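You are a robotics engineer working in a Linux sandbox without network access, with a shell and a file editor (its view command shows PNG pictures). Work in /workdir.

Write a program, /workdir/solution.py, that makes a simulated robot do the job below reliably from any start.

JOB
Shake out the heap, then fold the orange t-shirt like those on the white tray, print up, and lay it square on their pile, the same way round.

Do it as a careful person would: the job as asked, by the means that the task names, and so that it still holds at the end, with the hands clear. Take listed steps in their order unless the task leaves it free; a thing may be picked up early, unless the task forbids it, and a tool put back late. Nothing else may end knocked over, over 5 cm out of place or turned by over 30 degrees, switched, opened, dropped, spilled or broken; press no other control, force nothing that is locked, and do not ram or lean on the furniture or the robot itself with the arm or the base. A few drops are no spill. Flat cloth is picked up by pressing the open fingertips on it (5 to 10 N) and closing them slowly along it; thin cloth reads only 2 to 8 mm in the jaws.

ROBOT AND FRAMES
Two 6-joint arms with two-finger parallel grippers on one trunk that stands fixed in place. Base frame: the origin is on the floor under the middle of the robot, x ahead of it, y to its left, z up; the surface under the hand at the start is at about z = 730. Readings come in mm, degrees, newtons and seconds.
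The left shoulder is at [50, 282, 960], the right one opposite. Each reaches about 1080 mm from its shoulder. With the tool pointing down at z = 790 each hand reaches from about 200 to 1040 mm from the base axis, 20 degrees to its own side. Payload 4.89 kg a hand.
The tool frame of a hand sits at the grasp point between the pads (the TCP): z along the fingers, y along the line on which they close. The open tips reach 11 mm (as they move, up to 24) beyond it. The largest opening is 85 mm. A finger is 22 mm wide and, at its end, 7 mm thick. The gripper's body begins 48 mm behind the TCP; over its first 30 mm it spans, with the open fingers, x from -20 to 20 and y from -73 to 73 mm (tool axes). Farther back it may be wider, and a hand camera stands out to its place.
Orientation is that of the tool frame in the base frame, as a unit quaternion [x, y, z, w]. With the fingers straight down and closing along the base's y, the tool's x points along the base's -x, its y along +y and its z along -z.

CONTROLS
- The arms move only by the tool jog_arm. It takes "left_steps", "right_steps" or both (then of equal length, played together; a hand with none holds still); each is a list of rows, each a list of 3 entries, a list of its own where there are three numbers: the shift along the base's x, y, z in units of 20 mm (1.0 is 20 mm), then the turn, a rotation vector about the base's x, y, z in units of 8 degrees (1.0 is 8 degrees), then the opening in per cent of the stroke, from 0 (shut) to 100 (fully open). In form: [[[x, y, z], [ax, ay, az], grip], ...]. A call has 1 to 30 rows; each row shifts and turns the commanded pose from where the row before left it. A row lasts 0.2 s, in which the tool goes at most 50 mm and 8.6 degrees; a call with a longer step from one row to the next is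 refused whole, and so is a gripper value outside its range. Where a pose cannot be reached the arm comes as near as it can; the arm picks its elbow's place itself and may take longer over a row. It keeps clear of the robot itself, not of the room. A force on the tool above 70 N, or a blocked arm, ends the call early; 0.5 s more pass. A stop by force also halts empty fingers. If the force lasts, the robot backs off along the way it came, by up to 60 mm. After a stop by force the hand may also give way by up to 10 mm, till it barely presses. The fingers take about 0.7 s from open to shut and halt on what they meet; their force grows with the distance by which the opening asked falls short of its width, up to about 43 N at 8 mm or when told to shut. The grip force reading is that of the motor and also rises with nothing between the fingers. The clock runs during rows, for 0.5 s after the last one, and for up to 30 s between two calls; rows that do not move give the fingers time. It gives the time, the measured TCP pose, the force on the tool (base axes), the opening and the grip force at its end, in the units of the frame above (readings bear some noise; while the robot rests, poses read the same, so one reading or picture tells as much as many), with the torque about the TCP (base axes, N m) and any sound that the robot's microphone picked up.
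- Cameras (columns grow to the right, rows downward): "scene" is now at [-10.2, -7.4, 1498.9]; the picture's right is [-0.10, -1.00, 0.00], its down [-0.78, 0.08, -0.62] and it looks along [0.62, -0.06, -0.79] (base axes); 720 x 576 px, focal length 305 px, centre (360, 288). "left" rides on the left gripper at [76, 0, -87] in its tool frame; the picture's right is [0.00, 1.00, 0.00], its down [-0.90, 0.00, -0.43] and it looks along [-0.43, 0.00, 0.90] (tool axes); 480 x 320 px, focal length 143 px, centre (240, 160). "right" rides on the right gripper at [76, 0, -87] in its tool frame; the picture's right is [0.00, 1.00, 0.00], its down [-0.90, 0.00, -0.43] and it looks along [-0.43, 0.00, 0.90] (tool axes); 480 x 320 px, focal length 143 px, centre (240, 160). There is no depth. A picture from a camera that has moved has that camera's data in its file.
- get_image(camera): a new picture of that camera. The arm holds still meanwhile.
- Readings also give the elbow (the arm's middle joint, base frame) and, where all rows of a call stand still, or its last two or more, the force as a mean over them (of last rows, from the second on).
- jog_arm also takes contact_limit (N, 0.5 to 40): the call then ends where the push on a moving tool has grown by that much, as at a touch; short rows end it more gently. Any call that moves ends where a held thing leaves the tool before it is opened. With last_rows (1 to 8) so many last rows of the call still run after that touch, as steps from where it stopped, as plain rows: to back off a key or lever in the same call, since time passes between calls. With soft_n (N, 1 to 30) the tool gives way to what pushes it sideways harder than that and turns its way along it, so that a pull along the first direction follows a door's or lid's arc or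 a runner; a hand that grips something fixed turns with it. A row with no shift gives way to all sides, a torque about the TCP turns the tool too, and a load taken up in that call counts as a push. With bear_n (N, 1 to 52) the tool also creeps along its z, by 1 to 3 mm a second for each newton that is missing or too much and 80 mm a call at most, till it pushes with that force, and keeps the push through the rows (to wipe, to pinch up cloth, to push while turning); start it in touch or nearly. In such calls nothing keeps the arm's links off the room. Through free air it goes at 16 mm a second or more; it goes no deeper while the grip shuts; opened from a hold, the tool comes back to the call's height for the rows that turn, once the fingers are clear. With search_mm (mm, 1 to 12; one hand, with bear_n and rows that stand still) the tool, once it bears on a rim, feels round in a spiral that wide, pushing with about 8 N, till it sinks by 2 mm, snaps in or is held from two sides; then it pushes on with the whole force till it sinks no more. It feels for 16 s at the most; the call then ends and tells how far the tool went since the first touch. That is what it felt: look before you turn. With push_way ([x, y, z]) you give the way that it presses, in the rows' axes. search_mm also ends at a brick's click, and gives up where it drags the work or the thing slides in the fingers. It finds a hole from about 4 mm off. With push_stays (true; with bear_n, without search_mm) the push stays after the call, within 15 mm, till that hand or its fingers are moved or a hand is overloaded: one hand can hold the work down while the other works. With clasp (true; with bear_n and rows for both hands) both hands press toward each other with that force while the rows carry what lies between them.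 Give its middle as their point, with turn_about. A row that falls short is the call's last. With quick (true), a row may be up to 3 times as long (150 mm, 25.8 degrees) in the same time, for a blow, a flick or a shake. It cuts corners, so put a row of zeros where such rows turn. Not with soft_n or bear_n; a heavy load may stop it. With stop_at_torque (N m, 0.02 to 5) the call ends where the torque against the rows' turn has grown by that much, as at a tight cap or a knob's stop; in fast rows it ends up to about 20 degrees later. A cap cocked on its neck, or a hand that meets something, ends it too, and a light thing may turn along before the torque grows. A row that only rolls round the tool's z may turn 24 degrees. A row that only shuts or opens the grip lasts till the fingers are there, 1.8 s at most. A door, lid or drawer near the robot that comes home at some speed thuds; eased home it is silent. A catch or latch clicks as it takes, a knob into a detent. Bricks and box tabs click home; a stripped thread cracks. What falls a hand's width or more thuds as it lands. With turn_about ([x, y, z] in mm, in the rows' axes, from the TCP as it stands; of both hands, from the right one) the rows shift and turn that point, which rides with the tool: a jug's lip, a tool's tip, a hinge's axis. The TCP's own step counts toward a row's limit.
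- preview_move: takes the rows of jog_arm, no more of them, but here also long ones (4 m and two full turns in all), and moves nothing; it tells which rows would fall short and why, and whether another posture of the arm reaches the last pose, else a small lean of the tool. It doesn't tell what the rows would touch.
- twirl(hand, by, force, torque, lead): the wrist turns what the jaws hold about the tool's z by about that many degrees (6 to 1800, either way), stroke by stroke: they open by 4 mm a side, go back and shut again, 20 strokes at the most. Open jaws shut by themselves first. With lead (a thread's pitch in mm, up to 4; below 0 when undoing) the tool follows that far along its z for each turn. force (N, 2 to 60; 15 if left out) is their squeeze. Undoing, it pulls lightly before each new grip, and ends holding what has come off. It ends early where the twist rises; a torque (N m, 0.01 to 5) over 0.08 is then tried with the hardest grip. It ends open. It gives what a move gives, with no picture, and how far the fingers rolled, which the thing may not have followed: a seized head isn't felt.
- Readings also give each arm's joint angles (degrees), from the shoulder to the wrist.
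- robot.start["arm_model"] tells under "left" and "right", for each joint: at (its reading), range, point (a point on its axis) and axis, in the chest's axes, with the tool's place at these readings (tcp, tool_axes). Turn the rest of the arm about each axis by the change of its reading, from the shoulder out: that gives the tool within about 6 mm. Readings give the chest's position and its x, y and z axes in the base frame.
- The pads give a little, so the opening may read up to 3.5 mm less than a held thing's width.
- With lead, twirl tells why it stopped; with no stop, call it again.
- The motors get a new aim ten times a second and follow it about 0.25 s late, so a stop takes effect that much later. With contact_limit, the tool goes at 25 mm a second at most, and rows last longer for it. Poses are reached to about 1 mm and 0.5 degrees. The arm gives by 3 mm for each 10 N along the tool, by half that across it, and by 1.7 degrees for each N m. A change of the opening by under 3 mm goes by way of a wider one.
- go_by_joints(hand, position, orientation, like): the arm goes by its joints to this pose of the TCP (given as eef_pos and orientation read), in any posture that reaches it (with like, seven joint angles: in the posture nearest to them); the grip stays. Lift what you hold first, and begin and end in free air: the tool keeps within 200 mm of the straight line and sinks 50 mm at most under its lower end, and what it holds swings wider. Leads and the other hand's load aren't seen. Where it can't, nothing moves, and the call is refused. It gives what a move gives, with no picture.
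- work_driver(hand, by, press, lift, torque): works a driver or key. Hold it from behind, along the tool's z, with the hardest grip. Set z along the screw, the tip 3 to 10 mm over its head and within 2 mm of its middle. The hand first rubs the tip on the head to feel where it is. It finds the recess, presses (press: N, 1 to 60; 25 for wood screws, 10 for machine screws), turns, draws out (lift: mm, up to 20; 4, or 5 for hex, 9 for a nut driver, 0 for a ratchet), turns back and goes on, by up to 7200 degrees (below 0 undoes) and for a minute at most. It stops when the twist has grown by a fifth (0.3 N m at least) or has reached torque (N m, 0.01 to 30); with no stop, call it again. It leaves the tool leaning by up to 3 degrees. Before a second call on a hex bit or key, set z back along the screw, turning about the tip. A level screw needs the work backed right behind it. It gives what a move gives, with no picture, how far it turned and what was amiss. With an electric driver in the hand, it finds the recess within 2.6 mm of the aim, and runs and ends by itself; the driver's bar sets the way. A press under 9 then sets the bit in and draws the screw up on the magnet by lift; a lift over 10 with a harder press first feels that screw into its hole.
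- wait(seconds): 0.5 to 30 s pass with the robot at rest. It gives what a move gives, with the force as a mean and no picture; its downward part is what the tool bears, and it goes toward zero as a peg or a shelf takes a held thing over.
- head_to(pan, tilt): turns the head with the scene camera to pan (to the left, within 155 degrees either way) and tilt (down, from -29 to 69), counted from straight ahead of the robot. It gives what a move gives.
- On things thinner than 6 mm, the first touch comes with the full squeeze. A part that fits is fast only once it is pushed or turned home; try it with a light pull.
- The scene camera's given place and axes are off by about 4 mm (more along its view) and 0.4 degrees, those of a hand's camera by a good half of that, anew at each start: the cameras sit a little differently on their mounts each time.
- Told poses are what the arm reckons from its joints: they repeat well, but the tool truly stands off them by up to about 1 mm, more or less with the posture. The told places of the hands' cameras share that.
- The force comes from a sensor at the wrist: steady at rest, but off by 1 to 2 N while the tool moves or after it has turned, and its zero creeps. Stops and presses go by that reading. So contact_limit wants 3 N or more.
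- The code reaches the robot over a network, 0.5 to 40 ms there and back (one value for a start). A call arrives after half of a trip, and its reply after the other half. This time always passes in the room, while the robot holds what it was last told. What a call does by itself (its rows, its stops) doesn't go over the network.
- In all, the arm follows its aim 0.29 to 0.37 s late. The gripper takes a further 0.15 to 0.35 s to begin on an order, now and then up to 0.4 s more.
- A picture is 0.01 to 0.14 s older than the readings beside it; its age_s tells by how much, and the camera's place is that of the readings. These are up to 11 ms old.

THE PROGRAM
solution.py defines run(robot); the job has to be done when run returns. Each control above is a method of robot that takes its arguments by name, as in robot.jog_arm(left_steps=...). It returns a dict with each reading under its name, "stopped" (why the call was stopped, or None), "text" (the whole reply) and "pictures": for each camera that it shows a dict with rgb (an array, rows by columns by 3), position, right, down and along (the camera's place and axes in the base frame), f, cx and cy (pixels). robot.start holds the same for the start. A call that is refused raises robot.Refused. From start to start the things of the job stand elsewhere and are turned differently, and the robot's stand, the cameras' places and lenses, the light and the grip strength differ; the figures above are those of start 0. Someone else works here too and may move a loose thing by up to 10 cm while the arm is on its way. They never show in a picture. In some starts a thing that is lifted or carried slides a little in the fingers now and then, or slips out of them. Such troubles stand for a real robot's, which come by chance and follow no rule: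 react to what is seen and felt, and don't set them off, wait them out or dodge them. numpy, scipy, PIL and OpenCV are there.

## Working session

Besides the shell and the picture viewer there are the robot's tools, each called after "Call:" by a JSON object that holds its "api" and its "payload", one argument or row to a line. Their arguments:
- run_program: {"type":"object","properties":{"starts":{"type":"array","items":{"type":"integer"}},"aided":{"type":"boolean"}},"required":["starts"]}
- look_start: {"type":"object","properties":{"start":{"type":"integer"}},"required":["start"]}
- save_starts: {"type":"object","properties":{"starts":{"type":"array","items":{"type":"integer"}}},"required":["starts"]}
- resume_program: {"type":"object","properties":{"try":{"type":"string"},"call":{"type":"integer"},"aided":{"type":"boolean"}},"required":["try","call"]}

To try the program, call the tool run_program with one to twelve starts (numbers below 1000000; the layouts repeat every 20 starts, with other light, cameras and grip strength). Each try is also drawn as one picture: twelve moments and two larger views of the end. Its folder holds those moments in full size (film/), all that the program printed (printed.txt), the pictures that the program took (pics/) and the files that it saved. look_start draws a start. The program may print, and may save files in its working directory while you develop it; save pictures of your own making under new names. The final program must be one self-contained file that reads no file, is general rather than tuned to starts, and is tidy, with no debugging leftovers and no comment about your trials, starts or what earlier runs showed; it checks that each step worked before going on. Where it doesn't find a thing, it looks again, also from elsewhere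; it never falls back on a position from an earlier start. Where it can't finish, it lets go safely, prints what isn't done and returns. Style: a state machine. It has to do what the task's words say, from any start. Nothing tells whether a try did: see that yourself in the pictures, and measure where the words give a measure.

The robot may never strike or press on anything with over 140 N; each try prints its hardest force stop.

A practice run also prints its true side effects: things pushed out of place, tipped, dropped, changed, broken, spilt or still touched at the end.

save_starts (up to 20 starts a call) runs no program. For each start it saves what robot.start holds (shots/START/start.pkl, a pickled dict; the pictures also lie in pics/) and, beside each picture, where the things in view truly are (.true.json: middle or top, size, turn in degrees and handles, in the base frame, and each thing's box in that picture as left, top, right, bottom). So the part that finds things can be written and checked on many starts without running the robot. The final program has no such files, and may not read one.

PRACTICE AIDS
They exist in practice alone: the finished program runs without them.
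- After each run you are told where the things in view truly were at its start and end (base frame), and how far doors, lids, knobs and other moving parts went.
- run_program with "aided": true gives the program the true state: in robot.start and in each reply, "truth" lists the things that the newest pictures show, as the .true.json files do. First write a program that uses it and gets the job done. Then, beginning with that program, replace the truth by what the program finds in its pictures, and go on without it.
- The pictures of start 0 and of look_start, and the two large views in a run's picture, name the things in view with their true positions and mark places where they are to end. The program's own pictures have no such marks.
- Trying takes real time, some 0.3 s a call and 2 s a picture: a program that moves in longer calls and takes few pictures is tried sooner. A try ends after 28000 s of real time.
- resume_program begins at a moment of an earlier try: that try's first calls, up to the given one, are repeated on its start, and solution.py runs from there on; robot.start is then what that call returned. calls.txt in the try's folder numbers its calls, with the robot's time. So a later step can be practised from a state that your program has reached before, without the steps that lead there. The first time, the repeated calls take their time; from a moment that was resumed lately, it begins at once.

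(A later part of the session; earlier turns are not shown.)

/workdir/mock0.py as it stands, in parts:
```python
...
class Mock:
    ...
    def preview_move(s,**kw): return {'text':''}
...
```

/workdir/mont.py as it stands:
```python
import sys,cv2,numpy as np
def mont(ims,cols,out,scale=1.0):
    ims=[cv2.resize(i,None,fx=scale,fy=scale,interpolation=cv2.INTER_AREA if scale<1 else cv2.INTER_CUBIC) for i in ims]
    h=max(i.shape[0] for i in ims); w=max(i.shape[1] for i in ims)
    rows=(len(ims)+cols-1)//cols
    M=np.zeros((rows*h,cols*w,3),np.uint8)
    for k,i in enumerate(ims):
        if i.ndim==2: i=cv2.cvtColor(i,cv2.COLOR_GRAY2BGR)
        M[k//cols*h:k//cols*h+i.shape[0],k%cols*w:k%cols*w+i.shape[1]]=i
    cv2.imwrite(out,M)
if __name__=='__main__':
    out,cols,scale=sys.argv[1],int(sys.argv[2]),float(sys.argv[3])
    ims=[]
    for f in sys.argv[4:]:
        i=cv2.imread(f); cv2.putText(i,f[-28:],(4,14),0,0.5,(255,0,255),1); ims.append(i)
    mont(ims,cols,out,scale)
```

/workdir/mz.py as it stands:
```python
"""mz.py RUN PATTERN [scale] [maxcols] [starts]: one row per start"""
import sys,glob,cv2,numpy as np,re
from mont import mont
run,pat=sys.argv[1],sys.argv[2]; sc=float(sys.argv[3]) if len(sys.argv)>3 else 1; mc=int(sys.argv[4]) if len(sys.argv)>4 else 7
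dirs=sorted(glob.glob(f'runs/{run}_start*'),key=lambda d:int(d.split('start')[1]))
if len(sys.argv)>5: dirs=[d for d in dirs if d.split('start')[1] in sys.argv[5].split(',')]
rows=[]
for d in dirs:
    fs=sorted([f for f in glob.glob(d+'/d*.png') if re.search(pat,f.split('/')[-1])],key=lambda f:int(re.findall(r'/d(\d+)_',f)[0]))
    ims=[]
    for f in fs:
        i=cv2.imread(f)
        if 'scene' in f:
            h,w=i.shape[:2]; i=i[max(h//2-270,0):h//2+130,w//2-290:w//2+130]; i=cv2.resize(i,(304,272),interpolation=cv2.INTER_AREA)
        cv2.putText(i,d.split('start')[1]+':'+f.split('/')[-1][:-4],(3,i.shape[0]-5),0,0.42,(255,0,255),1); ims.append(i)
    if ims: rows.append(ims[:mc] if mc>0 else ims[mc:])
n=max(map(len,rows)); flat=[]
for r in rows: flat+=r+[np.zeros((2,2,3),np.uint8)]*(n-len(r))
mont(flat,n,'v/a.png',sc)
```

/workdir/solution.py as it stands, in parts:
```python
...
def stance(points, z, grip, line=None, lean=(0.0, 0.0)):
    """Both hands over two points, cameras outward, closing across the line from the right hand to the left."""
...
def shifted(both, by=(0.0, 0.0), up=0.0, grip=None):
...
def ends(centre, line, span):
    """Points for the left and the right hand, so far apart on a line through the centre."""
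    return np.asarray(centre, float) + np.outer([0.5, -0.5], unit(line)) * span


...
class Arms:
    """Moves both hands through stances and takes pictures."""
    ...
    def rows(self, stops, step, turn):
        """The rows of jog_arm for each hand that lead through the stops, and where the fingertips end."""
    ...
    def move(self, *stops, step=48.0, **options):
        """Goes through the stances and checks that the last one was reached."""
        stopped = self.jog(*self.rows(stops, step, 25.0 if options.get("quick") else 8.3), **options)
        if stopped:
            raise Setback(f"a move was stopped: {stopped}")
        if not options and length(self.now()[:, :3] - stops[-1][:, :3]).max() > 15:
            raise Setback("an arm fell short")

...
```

View /workdir/v/a.png

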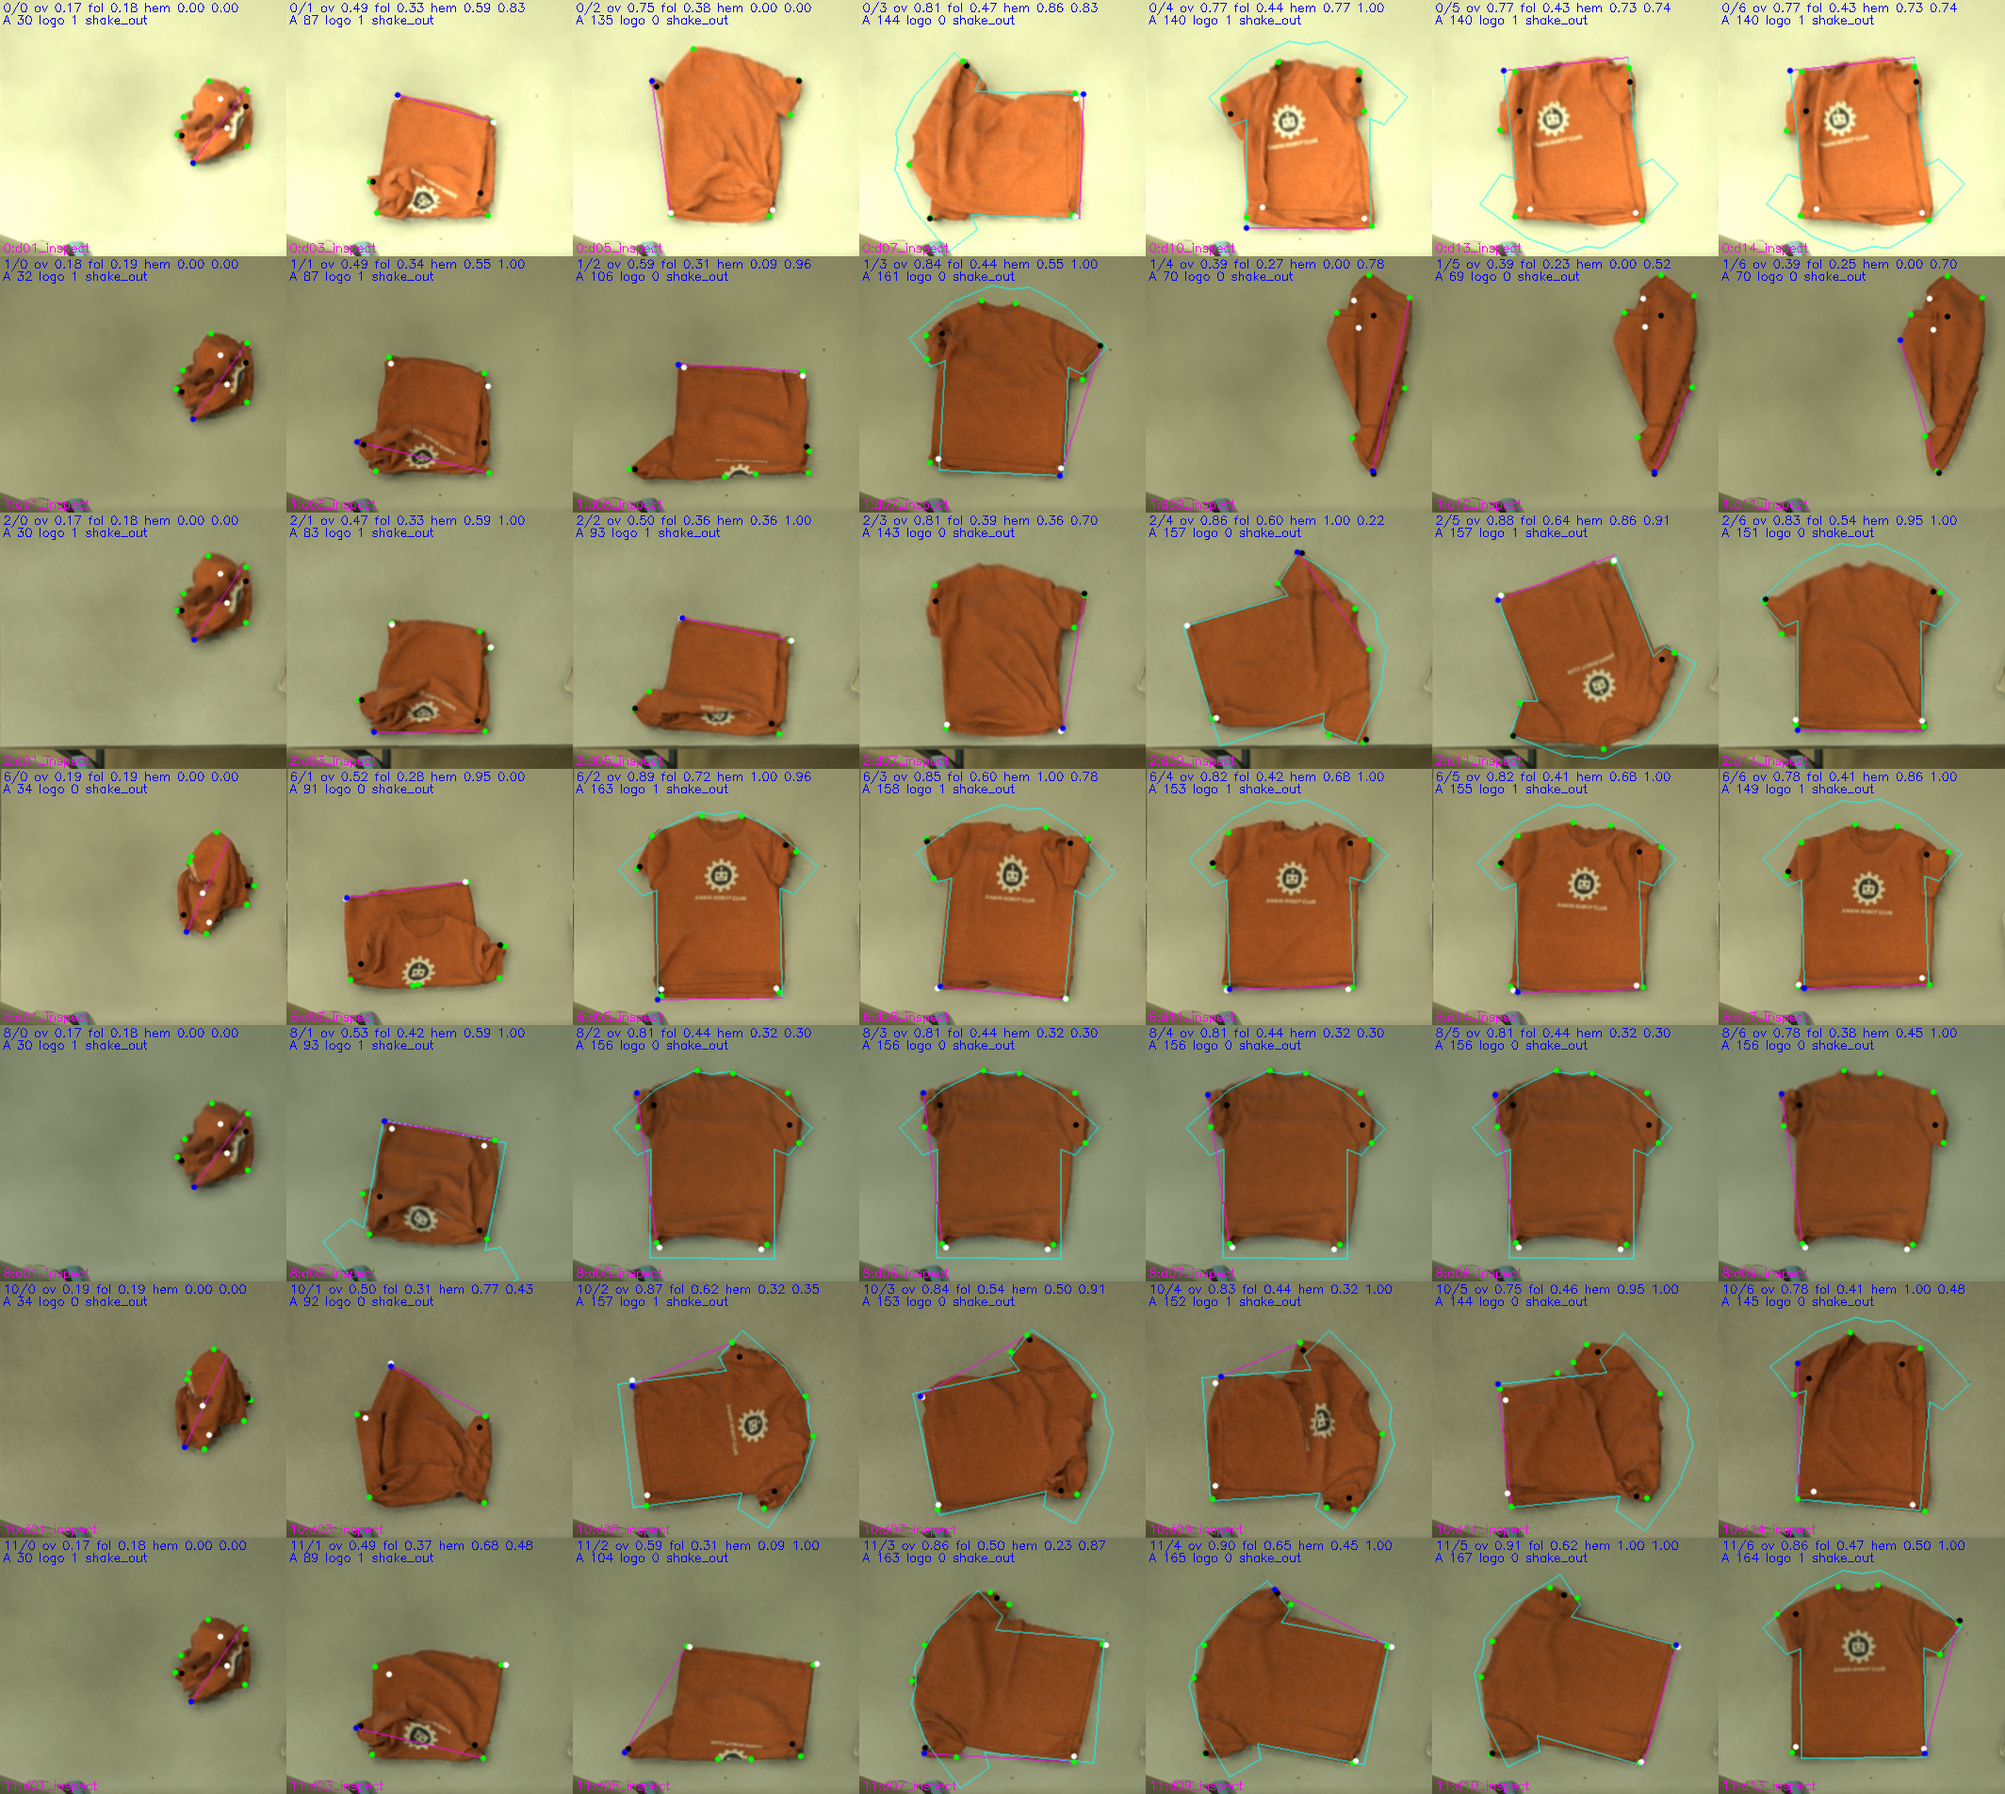

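```bash
cd /workdir; for s in 3 4 9; do echo == $s; grep -v "  pic" runs/006_start$s/log.txt | cut -c10-230 | sed 's/TEXT.*/TEXT/' | sed -n 8,34p; done; echo; grep -v "  pic" runs/006_start6/log.txt | cut -c1-200 | sed 's/TEXT.*/TEXT/' | sed -n 8,44p; python3 mz.py 006 hang 1.0 6 0,1,2,6,8,10
```

```text
== 3
t=7.4 #6 STATE inspect
t=10.5 #7   jog 11 {}  ([519.5, 430.1, 1132.9], 85.2, [0.8, -1.3, 1.6]) ([520.5, -329.9, 1133.7], 85.2, [1.2, -0.5, 0.0]) 
t=10.5 #8 INSPECT 3/0 ov 0.17 fol 0.18 hem 0.00 0.00 A 29 logo 1 shake_out [623.0, -237.4] 62.4
t=10.5 #8 STATE shake_out
t=13.9 #9   jog 13 {}  ([482.9, -5.6, 923.6], 85.2, [-0.3, -0.3, 1.1]) ([643.9, -106.8, 923.0], 85.2, [2.1, -0.6, 0.8]) 
t=13.9 #11 CORNERS [[466.9, 13.8], [660.0, -126.2]] [[-6.6, 2.8], [2.0, 5.2]]
t=16.2 #12   jog 4 {}  ([475.5, -1.5, 779.1], 42.0, [0.1, -0.3, 0.7]) ([645.7, -102.8, 778.8], 42.4, [2.3, -0.9, 0.7]) 
t=27.2 #13   jog 15 {'bear_n': 7.0}  ([476.2, -2.3, 759.7], 4.4, [-0.6, -0.1, 6.7]) ([646.5, -103.0, 759.3], 7.2, [2.1, -1.8, 7.2]) 
t=28.1 #14   jog 1 {}  ([475.8, -1.9, 767.0], 4.0, [0.0, -0.3, 1.5]) ([645.8, -102.9, 766.5], 7.2, [2.4, -0.7, -0.2]) 
t=31.6 #15   jog 14 {}  ([499.8, 289.4, 1298.1], 2.8, [0.8, -2.0, 2.1]) ([498.9, 89.8, 1298.7], 6.8, [1.8, -1.1, -0.6]) 
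t=35.2 #16   jog 4 {'contact_limit': 4.0} stopped in row 2 (left hand): the held thing left the tool; the commanded pose is now the measured one ([500.4, 357.0, 1298.3], 0.0, [0.1, 0.1, -1.5]) ([499.7, 23.2, 1297.6], 6.8,
t=38.8 #17   jog 10 {'quick': True}  ([499.9, 350.2, 1298.2], 0.0, [-0.4, 0.8, -0.2]) ([500.2, 29.3, 1298.0], 6.8, [-0.5, 0.6, -0.3]) 
t=38.8 #17 STATE recover
t=39.7 #18   jog 1 {}  ([520.1, 350.7, 1297.7], 0.0, [-1.3, 0.2, 0.2]) ([520.2, 29.2, 1298.1], 6.8, [-0.3, 0.2, 0.1]) 
t=45.3 #20   jog 24 {}  ([339.7, 350.3, 763.1], 0.0, [-0.2, 0.0, -0.1]) ([340.8, 30.5, 764.6], 6.4, [1.5, 0.2, 4.6]) 
t=48.0 #21   jog 6 {}  ([326.7, 350.3, 766.0], 40.0, [-0.6, 1.4, -0.6]) ([314.9, 29.6, 768.7], 40.4, [0.9, 0.7, 0.3]) TEXT
t=48.0 #21 STATE recover
t=50.1 #22   jog 5 {}  ([326.6, 349.9, 932.9], 50.8, [-0.4, 0.3, -0.2]) ([314.6, 30.0, 936.0], 51.2, [-0.5, 0.1, 0.0]) 
t=50.1 #22 STATE inspect
t=53.8 #23   jog 10 {}  ([519.7, 429.7, 1133.3], 84.8, [-0.4, 1.0, -0.7]) ([519.7, -329.4, 1133.5], 85.2, [-0.1, 0.2, 0.8]) 
t=53.8 #24 INSPECT 3/1 ov 0.26 fol 0.30 hem 0.00 0.00 A 47 logo 0 shake_out [417.5, 112.8] 295.0
t=53.8 #24 STATE shake_out
t=57.4 #25   jog 14 {}  ([343.2, 37.5, 873.5], 84.8, [-0.8, 1.8, -1.4]) ([597.2, -22.0, 872.8], 85.2, [0.4, 0.3, 1.0]) 
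t=57.4 #27 CORNERS [[319.6, 28.9], [602.9, -46.5]] [[-7.0, -3.2], [2.7, 1.1]]
t=59.5 #28   jog 3 {}  ([335.3, 33.5, 778.7], 42.0, [-0.2, 1.3, -2.1]) ([599.2, -22.7, 778.8], 42.0, [0.6, -0.3, 0.8]) 
t=72.8 #29   jog 15 {'bear_n': 7.0}  ([335.6, 33.8, 763.6], 3.2, [0.4, 2.7, 7.2]) ([599.9, -21.4, 757.5], 5.2, [-0.5, 1.4, 6.9]) 
t=73.7 #30   jog 1 {}  ([335.7, 33.9, 771.2], 2.4, [-0.6, 1.8, -1.8]) ([599.1, -22.4, 764.4], 4.8, [0.1, 0.3, 0.2]) 
== 4
t=7.2 #6 STATE inspect
t=10.2 #7   jog 11 {}  ([520.2, 429.9, 1132.9], 85.2, [5.3, 3.7, -2.7]) ([520.6, -331.1, 1132.9], 85.2, [-4.1, -0.2, -0.5]) 
t=10.2 #8 INSPECT 4/0 ov 0.19 fol 0.19 hem 0.00 0.00 A 34 logo 0 shake_out [754.1, -8.3] 214.2
t=10.2 #8 STATE shake_out
t=13.6 #9   jog 13 {}  ([487.9, 69.9, 923.4], 85.2, [1.4, 0.7, 0.3]) ([692.4, -10.0, 923.7], 85.2, [-5.5, -0.5, -0.5]) 
t=13.6 #11 CORNERS [[469.5, 85.9], [711.9, -26.7]] [[0.9, 3.8], [-44.3, -18.3]]
t=15.7 #12   jog 4 {}  ([489.2, 74.0, 779.0], 42.4, [2.1, 1.3, -0.8]) ([649.1, -29.9, 778.6], 41.5, [-5.6, -0.4, -0.4]) 
t=20.7 #13   jog 15 {'bear_n': 7.0}  ([490.3, 73.7, 759.3], 7.9, [2.8, 2.8, 7.1]) ([649.8, -30.1, 759.6], 4.0, [-4.5, -1.6, 6.1]) 
t=21.5 #14   jog 1 {}  ([489.4, 74.0, 765.6], 7.6, [2.2, 1.7, -0.7]) ([648.7, -30.0, 766.1], 4.0, [-5.3, -0.4, -0.8]) 
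t=24.8 #15   jog 13 {}  ([500.5, 295.6, 1297.4], 7.6, [4.8, 3.2, -3.6]) ([499.6, 103.8, 1297.2], 3.6, [-3.7, -0.4, -0.8]) 
t=27.6 #16   jog 4 {'contact_limit': 4.0} stopped in row 2 (left hand): the force on the tool changed by as much as was asked; the commanded pose now lies on the row's line, as far along as the tool got ([499.7, 340.4, 12
t=29.9 #17   jog 5 {'quick': True}  ([499.4, 334.9, 1298.0], 7.6, [0.0, -0.8, -0.1]) ([499.9, 65.3, 1298.5], 3.6, [-0.1, 1.3, -0.9]) 
t=35.2 #19   jog 23 {}  ([340.9, 333.8, 764.8], 7.6, [1.4, -0.6, 4.3]) ([341.4, 65.4, 766.2], 3.1, [2.5, 1.2, 8.6]) 
t=36.9 #20   jog 6 {} stopped in row 1: the simulation cannot go on; the commanded pose is now the measured one ([-541.2, 940.0, 1362.0], 43.2, [-7955591990.4, -57210269656.4, 712139670536.3]) ([-486.3, 831.1, 1363.9], 44
t=36.9 #20 STATE recover
== 9
t=7.4 #6 STATE inspect
t=10.5 #7   jog 11 {}  ([521.1, 429.7, 1132.5], 85.3, [0.4, -4.6, 1.6]) ([520.4, -329.7, 1133.2], 85.3, [3.9, 2.1, 5.4]) 
t=10.5 #8 INSPECT 9/0 ov 0.19 fol 0.19 hem 0.00 0.00 A 34 logo 0 shake_out [760.1, -6.0] 213.9
t=10.5 #8 STATE shake_out
t=14.0 #9   jog 13 {}  ([492.3, 69.6, 923.0], 85.3, [0.9, -1.5, 1.2]) ([700.7, -6.6, 923.1], 85.3, [6.4, 3.0, 7.4]) 
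t=14.0 #11 CORNERS [[474.0, 85.5], [720.2, -22.9]] [[-5.7, 5.5], [-48.6, -22.1]]
t=16.2 #12   jog 4 {}  ([487.2, 75.6, 778.9], 42.3, [0.0, -2.0, 1.8]) ([653.7, -29.6, 778.3], 42.3, [6.6, 3.5, 7.2]) 
t=16.2 #12 STATE recover
t=40.0 #13   jog 5 {}  ([486.9, 74.7, 914.8], 51.3, [0.4, -2.3, 0.9]) ([653.3, -29.6, 933.6], 51.3, [6.5, 2.6, 7.4]) 
t=40.0 #13 STATE recover
t=41.1 #14   jog 2 {}  ([486.8, 74.8, 932.9], 51.3, [0.4, -1.6, 0.3]) ([653.0, -29.7, 951.6], 51.3, [5.8, 3.1, 6.8]) 
t=41.1 #14 STATE inspect
t=43.8 #15   jog 10 {}  ([520.5, 430.1, 1133.3], 85.3, [0.1, -4.4, 1.1]) ([520.7, -329.8, 1133.0], 85.3, [4.7, 1.8, 4.8]) 
t=43.8 #16 INSPECT 9/1 ov 0.19 fol 0.20 hem 0.00 0.00 A 34 logo 0 shake_out [759.9, -8.0] 212.8
t=43.8 #16 STATE shake_out
t=47.0 #17   jog 12 {}  ([489.5, 43.9, 923.7], 85.3, [0.7, -2.6, 1.2]) ([597.0, -65.8, 923.3], 85.3, [6.4, 2.6, 6.8]) 
t=47.0 #19 CORNERS [[465.9, 37.8], [597.3, -90.9]] [[-4.9, 2.2], [-7.3, -0.1]]
t=49.4 #20   jog 4 {}  ([484.7, 46.6, 778.2], 42.3, [0.4, -2.8, 1.3]) ([589.7, -66.7, 779.2], 42.0, [6.1, 3.4, 7.0]) 
t=58.8 #21   jog 15 {'bear_n': 7.0}  ([485.3, 46.1, 760.3], 4.3, [1.2, -1.7, 6.3]) ([589.5, -66.6, 779.4], 0.9, [6.1, 3.1, 7.1]) 
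t=59.7 #22   jog 1 {}  ([484.7, 46.0, 768.1], 4.3, [0.8, -2.4, 0.2]) ([589.6, -67.0, 789.1], 0.3, [6.5, 3.3, 6.2]) 
t=59.7 #22 STATE recover
t=62.2 #23   jog 5 {}  ([485.0, 45.9, 932.7], 50.8, [1.2, -1.7, 0.8]) ([588.8, -68.0, 953.8], 50.8, [5.7, 2.8, 6.5]) 
t=62.2 #23 STATE inspect
t=65.0 #24   jog 10 {}  ([519.7, 430.1, 1132.8], 84.7, [0.9, -3.7, 1.5]) ([520.5, -328.8, 1133.1], 85.3, [4.8, 2.8, 4.9]) 
t=65.0 #25 INSPECT 9/2 ov 0.18 fol 0.19 hem 0.00 0.00 A 33 logo 0 shake_out [441.3, 128.2] 280.9
t=65.0 #25 STATE shake_out
t=68.4 #26   jog 13 {}  ([623.1, 87.6, 923.1], 84.7, [0.6, -5.6, 2.4]) ([490.0, 47.7, 923.7], 85.3, [0.8, 0.3, 1.0]) 

00:21:49 t=7.5 #6 STATE inspect
00:21:51 t=10.5 #7   jog 11 {}  ([519.9, 430.8, 1132.5], 85.0, [1.3, 0.4, 1.5]) ([519.8, -329.6, 1133.2], 85.0, [-2.1, -1.0, 3.3]) 
00:21:53 t=10.5 #8 INSPECT 6/0 ov 0.19 fol 0.19 hem 0.00 0.00 A 34 logo 0 shake_out [754.5, -6.4] 214.1
00:21:53 t=10.5 #8 STATE shake_out
00:21:57 t=13.8 #9   jog 13 {}  ([487.2, 68.7, 922.6], 85.0, [0.2, 0.3, 0.5]) ([695.6, -10.1, 922.8], 85.0, [-2.2, -1.8, 5.3]) 
00:21:59 t=13.8 #11 CORNERS [[468.3, 84.8], [714.4, -26.1]] [[3.4, 2.6], [-44.7, -16.9]]
00:22:19 t=16.0 #12   jog 4 {}  ([489.8, 72.1, 779.3], 42.1, [0.9, 0.0, 0.6]) ([651.3, -27.3, 779.0], 42.5, [-2.5, -1.2, 5.4]) 
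00:29:42 t=34.8 #13   jog 15 {'bear_n': 7.0}  ([491.0, 71.5, 760.4], 6.6, [0.4, 0.6, 7.1]) ([650.8, -27.5, 762.5], 1.6, [-1.9, -1.3, 6.4]) 
00:30:11 t=35.6 #14   jog 1 {}  ([490.7, 71.6, 767.7], 6.2, [0.5, 0.7, 0.6]) ([650.7, -27.7, 772.0], 1.6, [-2.6, -0.9, 4.3]) 
00:31:40 t=38.9 #15   jog 13 {}  ([499.6, 295.0, 1298.4], 6.2, [1.7, 0.4, 1.0]) ([499.0, 104.0, 1297.7], 1.6, [-1.4, -1.6, 2.9]) 
00:33:06 t=43.7 #16   jog 4 {'contact_limit': 4.0} stopped in row 3 (left hand): the force on the tool changed by as much as was asked; the commanded pose now lies on the row's line, as far along as t
00:34:00 t=46.5 #17   jog 10 {'quick': True}  ([498.7, 384.3, 1299.3], 6.2, [0.1, -1.7, -0.3]) ([499.2, 14.4, 1298.5], 1.6, [-0.8, 2.0, 0.5]) 
00:35:12 t=52.0 #19   jog 24 {}  ([341.5, 384.9, 764.3], 6.2, [2.3, -1.4, 6.2]) ([341.1, 16.9, 762.7], 1.6, [-0.2, 1.9, 0.1]) 
00:35:41 t=55.4 #20   jog 6 {}  ([330.7, 385.7, 898.8], 40.6, [0.2, -0.1, -0.4]) ([331.4, 16.9, 898.6], 39.8, [-0.6, 0.0, -0.3]) 
00:35:41 t=55.4 #20 STATE inspect
00:35:43 t=58.0 #21   jog 10 {}  ([520.5, 429.2, 1132.5], 85.0, [0.0, 0.2, -0.6]) ([519.9, -330.5, 1132.1], 85.0, [-0.3, 0.8, -0.1]) 
00:35:45 t=58.0 #22 INSPECT 6/1 ov 0.52 fol 0.28 hem 0.95 0.00 A 91 logo 0 shake_out [454.1, -76.9] 96.5
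00:35:45 t=58.0 #22 STATE shake_out
00:35:47 t=61.4 #23   jog 13 {}  ([539.7, 403.0, 873.4], 85.0, [0.4, 0.4, 0.2]) ([579.1, 114.0, 873.1], 85.0, [-0.4, 0.7, 0.9]) 
00:35:49 t=61.4 #25 CORNERS [[557.6, 420.8], [599.7, 100.1]] [[0.7, 1.2], [0.9, 6.2]]
00:35:51 t=63.5 #26   jog 3 {}  ([540.8, 405.5, 778.4], 42.1, [0.5, 0.2, 0.5]) ([581.1, 120.2, 779.3], 42.5, [-0.4, 0.4, 1.1]) 
00:37:04 t=73.4 #27   jog 15 {'bear_n': 7.0}  ([541.4, 405.6, 756.7], 3.9, [-1.1, 0.3, 8.5]) ([581.1, 120.2, 756.5], 3.5, [0.3, 1.3, 5.8]) 
00:37:12 t=74.3 #28   jog 1 {}  ([540.3, 405.5, 763.7], 3.9, [0.0, 0.2, -0.4]) ([580.5, 119.3, 762.6], 3.5, [-0.1, 0.3, 0.4]) 
00:37:39 t=77.4 #29   jog 12 {}  ([500.9, 344.8, 1297.6], 3.9, [0.1, 0.0, -0.4]) ([499.6, 56.0, 1297.9], 3.5, [0.2, 0.0, -0.7]) 
00:37:49 t=79.2 #30   jog 3 {'contact_limit': 4.0} stopped in row 1 (right hand): the force on the tool changed by as much as was asked; the commanded pose now lies on the row's line, as far along as 
00:38:15 t=82.0 #31   jog 10 {'quick': True}  ([500.6, 358.4, 1297.5], 3.9, [0.5, -1.3, -0.2]) ([500.4, 41.4, 1299.0], 3.5, [-0.4, 1.4, -0.9]) 
00:38:57 t=87.6 #33   jog 24 {}  ([340.5, 357.1, 764.5], 3.9, [0.8, -0.9, 1.0]) ([340.1, 42.2, 764.4], 3.5, [0.3, 0.8, 1.9]) 
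00:39:10 t=90.0 #34   jog 6 {}  ([329.8, 357.9, 900.5], 40.2, [0.0, -0.2, 0.0]) ([329.7, 42.1, 900.6], 40.6, [-0.3, 0.3, 0.0]) 
00:39:10 t=90.0 #34 STATE inspect
00:39:14 t=92.7 #35   jog 10 {}  ([520.5, 429.8, 1133.1], 85.0, [-0.2, -0.3, -0.1]) ([519.6, -330.0, 1131.6], 85.0, [-0.6, 0.7, 0.2]) 
00:39:16 t=92.7 #36 INSPECT 6/2 ov 0.89 fol 0.72 hem 1.00 0.96 A 163 logo 1 shake_out [786.6, 197.6] 180.8
00:39:16 t=92.7 #36 STATE shake_out
00:39:19 t=96.1 #37   jog 13 {}  ([306.1, 337.4, 872.6], 85.0, [0.3, 0.0, 0.4]) ([310.7, 43.9, 873.7], 85.0, [0.2, 0.3, 0.2]) 
00:39:20 t=96.1 #39 CORNERS [[288.4, 355.6], [293.0, 25.6]] [[13.6, -4.6], [18.0, 12.4]]
00:39:26 t=98.1 #40   jog 3 {}  ([322.5, 332.1, 769.2], 42.5, [0.4, 0.4, 0.3]) ([330.5, 57.7, 768.6], 42.5, [0.1, 0.4, 0.5]) 
00:40:53 t=107.8 #41   jog 12 {'bear_n': 7.0}  ([323.3, 331.9, 756.5], 2.7, [1.2, 0.6, 7.0]) ([331.5, 58.4, 756.2], 3.5, [-1.0, -0.9, 8.4]) 
00:41:03 t=108.7 #42   jog 1 {}  ([321.9, 331.9, 763.7], 2.7, [-0.5, -0.6, -0.2]) ([330.8, 58.0, 763.9], 3.5, [-0.1, 0.1, -0.2]) 
```

View /workdir/v/a.png

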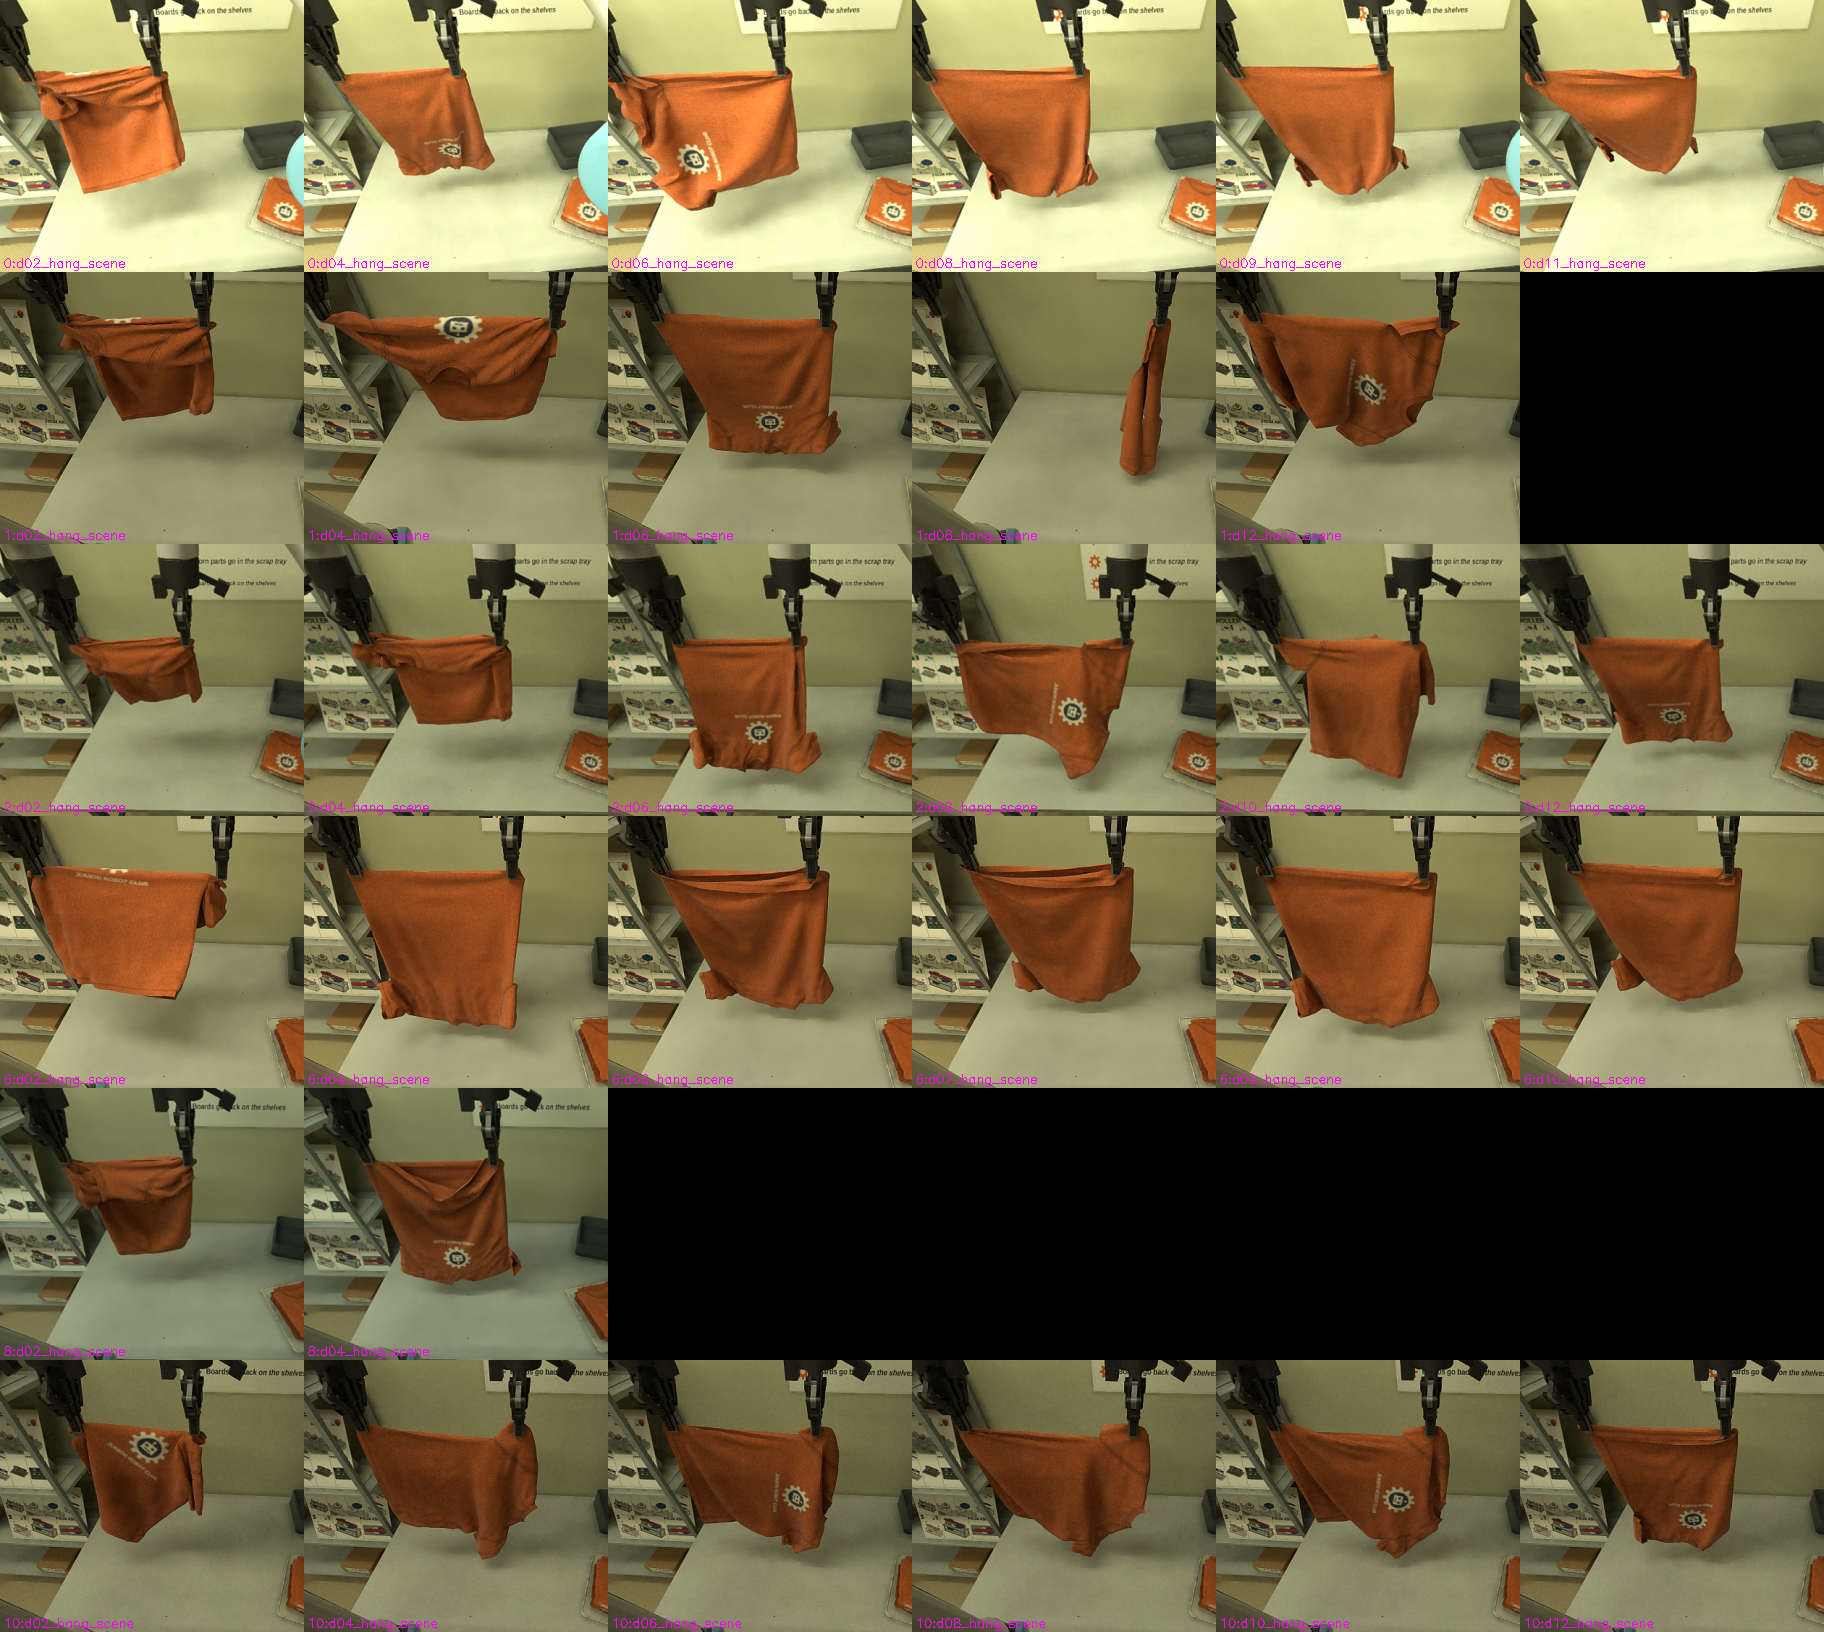

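```bash
cd /workdir; grep -v "  pic" runs/006_start3/log.txt | cut -c10-330 | sed 's/TEXT.*/TEXT/' | tail -22; cat src/[a-d]_*.py > solution.py; cat >> solution.py <<'E'

def run(robot):
    arms = Arms(robot)
    out = open("log.txt", "w")
    PARK = stance([[520, 430], [520, -330]], 1110, 100)
    arms.move(PARK)
    def pv(*stops):
        l, r = arms.rows(stops, 140.0, 24.0)
        res = robot.preview_move(left_steps=l[:30], right_steps=r[:30])
        return res
    res = pv(stance(ends((445, 400), 20, 300), 1250, 100)); print(res.keys(), res["text"], file=out)
    res = pv(stance(ends((545, 0), 90, 300), 950, 100)); print(res["text"], file=out)
    res = pv(stance(ends((545, 0), 200, 130), 950, 100)); print(res["text"], file=out)
    import time
    for z in (740,):
      for span in (180, 310):
        for c in [(x, y) for x in (450, 600, 750) for y in (-50, 100, 250, 400)]:
            line = ""
            for a in range(-30, 211, 15):
                s = stance(ends(c, a, span), z, 100)
                t = pv(shifted(s, up=150), s)["text"]
                print("#", z, span, c, a, t.replace("\n", " | "), file=out)
    out.close()
E
```

```text
t=171.3 #69 INSPECT 3/4 ov 0.86 fol 0.54 hem 1.00 1.00 A 154 logo 1 shake_out [512.2, 474.0] 265.1
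t=171.3 #69 STATE shake_out
t=175.2 #70   jog 15 {}  ([324.3, 9.7, 873.5], 85.2, [-0.4, -0.1, 0.6]) ([619.0, -14.9, 873.0], 85.2, [0.7, -0.2, 1.0]) 
t=175.2 #72 CORNERS [[305.8, -6.2], [634.6, -34.2]] [[0.2, 5.2], [7.1, 5.5]]
t=177.3 #73   jog 3 {}  ([327.9, 17.2, 768.4], 42.4, [-0.2, 1.2, -0.4]) ([623.2, -7.2, 768.5], 42.4, [0.7, 0.1, 0.7]) 
t=187.3 #74   jog 12 {'bear_n': 7.0}  ([328.0, 16.9, 756.9], 4.4, [0.9, 1.5, 7.4]) ([623.8, -6.8, 757.1], 4.0, [0.0, -0.5, 7.3]) 
t=188.2 #75   jog 1 {}  ([327.1, 17.0, 763.8], 4.0, [-0.8, 0.9, -0.8]) ([623.6, -7.8, 764.3], 3.2, [0.8, -0.6, 0.5]) 
t=191.9 #76   jog 15 {}  ([500.2, 338.6, 1298.9], 4.0, [1.3, -0.1, 0.3]) ([499.1, 41.3, 1298.7], 2.8, [0.0, 0.0, 0.4]) 
t=193.8 #77   jog 3 {'contact_limit': 4.0} stopped in row 1 (right hand): the force on the tool changed by as much as was asked; the commanded pose now lies on the row's line, as far along as the tool got ([501.0, 362.0, 1298.0], 4.0, [-0.3, 0.4, -0.6]) ([499.6, 17.6, 1298.0], 0.0, [0.0, -0.7, 0.1]) TEXT
t=195.3 #78   jog 10 {'quick': True} stopped in row 5 (right hand): the force on the tool passed its limit at 70 N (the readings are from after the stop); the commanded pose is now the measured one ([569.2, 357.2, 1293.8], 7.2, [0.1, 1.1, -0.5]) ([568.4, 23.3, 1292.9], 0.0, [-0.1, 0.3, -0.2]) TEXT
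t=195.3 #78 STATE recover
t=196.4 #79   jog 2 {}  ([522.3, 357.2, 1296.1], 7.2, [-1.3, 0.7, -0.4]) ([519.2, 22.8, 1298.7], 0.0, [0.3, 0.4, 0.2]) 
t=202.0 #81   jog 24 {}  ([340.6, 356.1, 762.9], 7.6, [-0.6, 0.1, -0.5]) ([339.9, 23.6, 763.6], 0.0, [0.4, 0.6, 0.2]) 
t=207.9 #82   jog 6 {}  ([326.8, 356.1, 765.9], 7.6, [-0.7, 0.7, 1.1]) ([315.5, 23.2, 769.3], 40.0, [0.4, -0.1, 0.3]) TEXT
t=207.9 #82 STATE recover
t=214.7 #83   jog 5 {}  ([326.1, 356.1, 933.0], 7.2, [-1.1, -0.4, 0.2]) ([315.0, 23.7, 936.5], 50.8, [-0.3, 0.2, -0.4]) 
t=214.7 #83 STATE inspect
t=217.4 #84   jog 10 {}  ([521.2, 430.5, 1133.3], 7.2, [-0.8, -0.5, 0.5]) ([520.7, -330.2, 1132.7], 84.8, [0.1, -0.2, 0.0]) 
t=217.4 #85 INSPECT 3/5 ov 0.20 fol 0.19 hem 0.00 0.78 A 38 logo 0 shake_out [653.5, -112.6] 92.6
t=217.4 #85 STATE shake_out
t=217.4 #85 CAPPED
t=217.4 #85 END
```

Call:
{"api": "run_program", "payload": {
  "starts": [0],
  "aided": true
}}

```text
start 0: the program ran to its end; ended at 14 s after 412 calls; force stops 0; side effects: none; picture: runs/007_start0/film.png
truly, at the start (base frame, mm): orange club t-shirt middle [556.0, 0.0, 765.0], its own corners (two of the hem, then the upper outer ends) [[637.0, -5.0, 732.0], [561.0, -23.0, 731.0], [539.0, 98.0, 731.0], [617.0, -73.0, 733.0]], the middle of its top edge [465.0, 53.0, 731.0], 17% lying open; folded orange t-shirt middle [419.0, -359.0, 786.0], turned -120.0 degrees; folded orange t-shirt middle [418.0, -362.0, 765.0], turned -118.0 degrees; folded orange t-shirt middle [426.0, -360.0, 744.0], turned -121.0 degrees; white shirt tray middle [422.0, -364.0, 735.0], turned -120.0 degrees; gray shirt tote middle [783.0, -435.0, 772.0], turned 97.0 degrees
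truly, at the end (base frame, mm): orange club t-shirt middle [556.0, 0.0, 765.0], its own corners (two of the hem, then the upper outer ends) [[637.0, -5.0, 732.0], [561.0, -23.0, 731.0], [539.0, 98.0, 731.0], [617.0, -73.0, 733.0]], the middle of its top edge [465.0, 53.0, 731.0], 17% lying open; folded orange t-shirt middle [419.0, -359.0, 786.0], turned -120.0 degrees; folded orange t-shirt middle [418.0, -362.0, 765.0], turned -118.0 degrees; folded orange t-shirt middle [426.0, -360.0, 744.0], turned -121.0 degrees; white shirt tray middle [422.0, -364.0, 735.0], turned -120.0 degrees
```

```bash
cd /workdir; head -12 runs/007_start0/log.txt | cut -c1-700; python3 - <<'E'
import re,collections
rows=collections.OrderedDict(); kinds=collections.Counter()
for l in open('runs/007_start0/log.txt'):
    m=re.match(r'# (\d+) (\d+) (\(.*?\)) (-?\d+) (.*)',l)
    if not m: continue
    t=m[5]; kinds[re.sub(r'[-\d.]+','N',t)[:200]]+=1
    rows.setdefault((m[2],m[3]),[]).append(t)
for k,v in kinds.most_common(12): print(v,k)
E
python3 mz.py 006 "." 1.0 -7 3
```

```text
dict_keys(['stopped', 'text', 'right hand would fall short', 'truth', 'pictures']) right hand would fall short: row 6 (row 6: the arm would meet the other arm; short by 94.0 mm and 21.0 degrees; another posture of the arm reaches the last pose)
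every row is in reach
left hand would fall short: row 5 (row 5: the arm would meet the other arm; short by 44.0 mm and 12.0 degrees; another posture of the arm reaches the last pose)
right hand would fall short: row 5 (row 5: the arm would meet the other arm; short by 33.0 mm and 8.0 degrees; another posture of the arm reaches the last pose)
# 740 180 (450, -50) -30 left hand would fall short: row 6, 7 (row 6: the arm would meet the other arm; short by 26.0 mm and 4.0 degrees; another posture of the arm reaches the last pose) | right hand would fall short: row 6, 7 (row 6: the arm would meet the other arm; short by 11.0 mm and 4.0 degrees; another posture of the arm reaches the last pose)
# 740 180 (450, -50) -15 left hand would fall short: row 5, 6, 7 (row 5: the arm would meet the other arm; short by 12.0 mm and 2.0 degrees; another posture of the arm reaches the last pose)
# 740 180 (450, -50) 0 every row is in reach
# 740 180 (450, -50) 15 every row is in reach
# 740 180 (450, -50) 30 every row is in reach
# 740 180 (450, -50) 45 every row is in reach
# 740 180 (450, -50) 60 every row is in reach
# 740 180 (450, -50) 75 every row is in reach
317 every row is in reach
28 left hand would fall short: row N, N (row N: the arm would meet the other arm; short by N mm and N degrees; another posture of the arm reaches the last pose) | right hand would fall short: row N, N (r
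15 left hand would fall short: row N (row N: the arm would meet the other arm; short by N mm and N degrees; another posture of the arm reaches the last pose) | right hand would fall short: row N (row N: 
8 right hand would fall short: row N, N, N (row N: joint N at its end (N is at the shoulder); short by N mm and N degrees; no clear posture reaches the last pose from here)
7 left hand would fall short: row N, N (row N: the arm would meet the other arm; short by N mm and N degrees; another posture of the arm reaches the last pose) | right hand would fall short: row N (row 
4 left hand would fall short: row N (row N: the arm would meet the other arm; short by N mm and N degrees; another posture of the arm reaches the last pose) | right hand would fall short: row N, N (row 
4 left hand would fall short: row N (row N: the arm would meet the robot's body; short by N mm and N degrees; no clear posture reaches the last pose from here; it does with the tool turned by [N, N, N] 
3 left hand would fall short: row N (row N: the arm would meet the other arm; short by N mm and N degrees; another posture of the arm reaches the last pose)
3 left hand would fall short: row N, N (row N: the arm would meet the other arm; short by N mm and N degrees; another posture of the arm reaches the last pose) | right hand would fall short: row N, N, N
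2 left hand would fall short: row N, N, N (row N: the arm would meet the other arm; short by N mm and N degrees; another posture of the arm reaches the last pose)
2 left hand would fall short: row N, N, N (row N: the arm would meet the other arm; short by N mm and N degrees; another posture of the arm reaches the last pose) | right hand would fall short: row N (r
2 left hand would fall short: row N, N (row N: the arm would meet the other arm; short by N mm and N degrees; another posture of the arm reaches the last pose)
```

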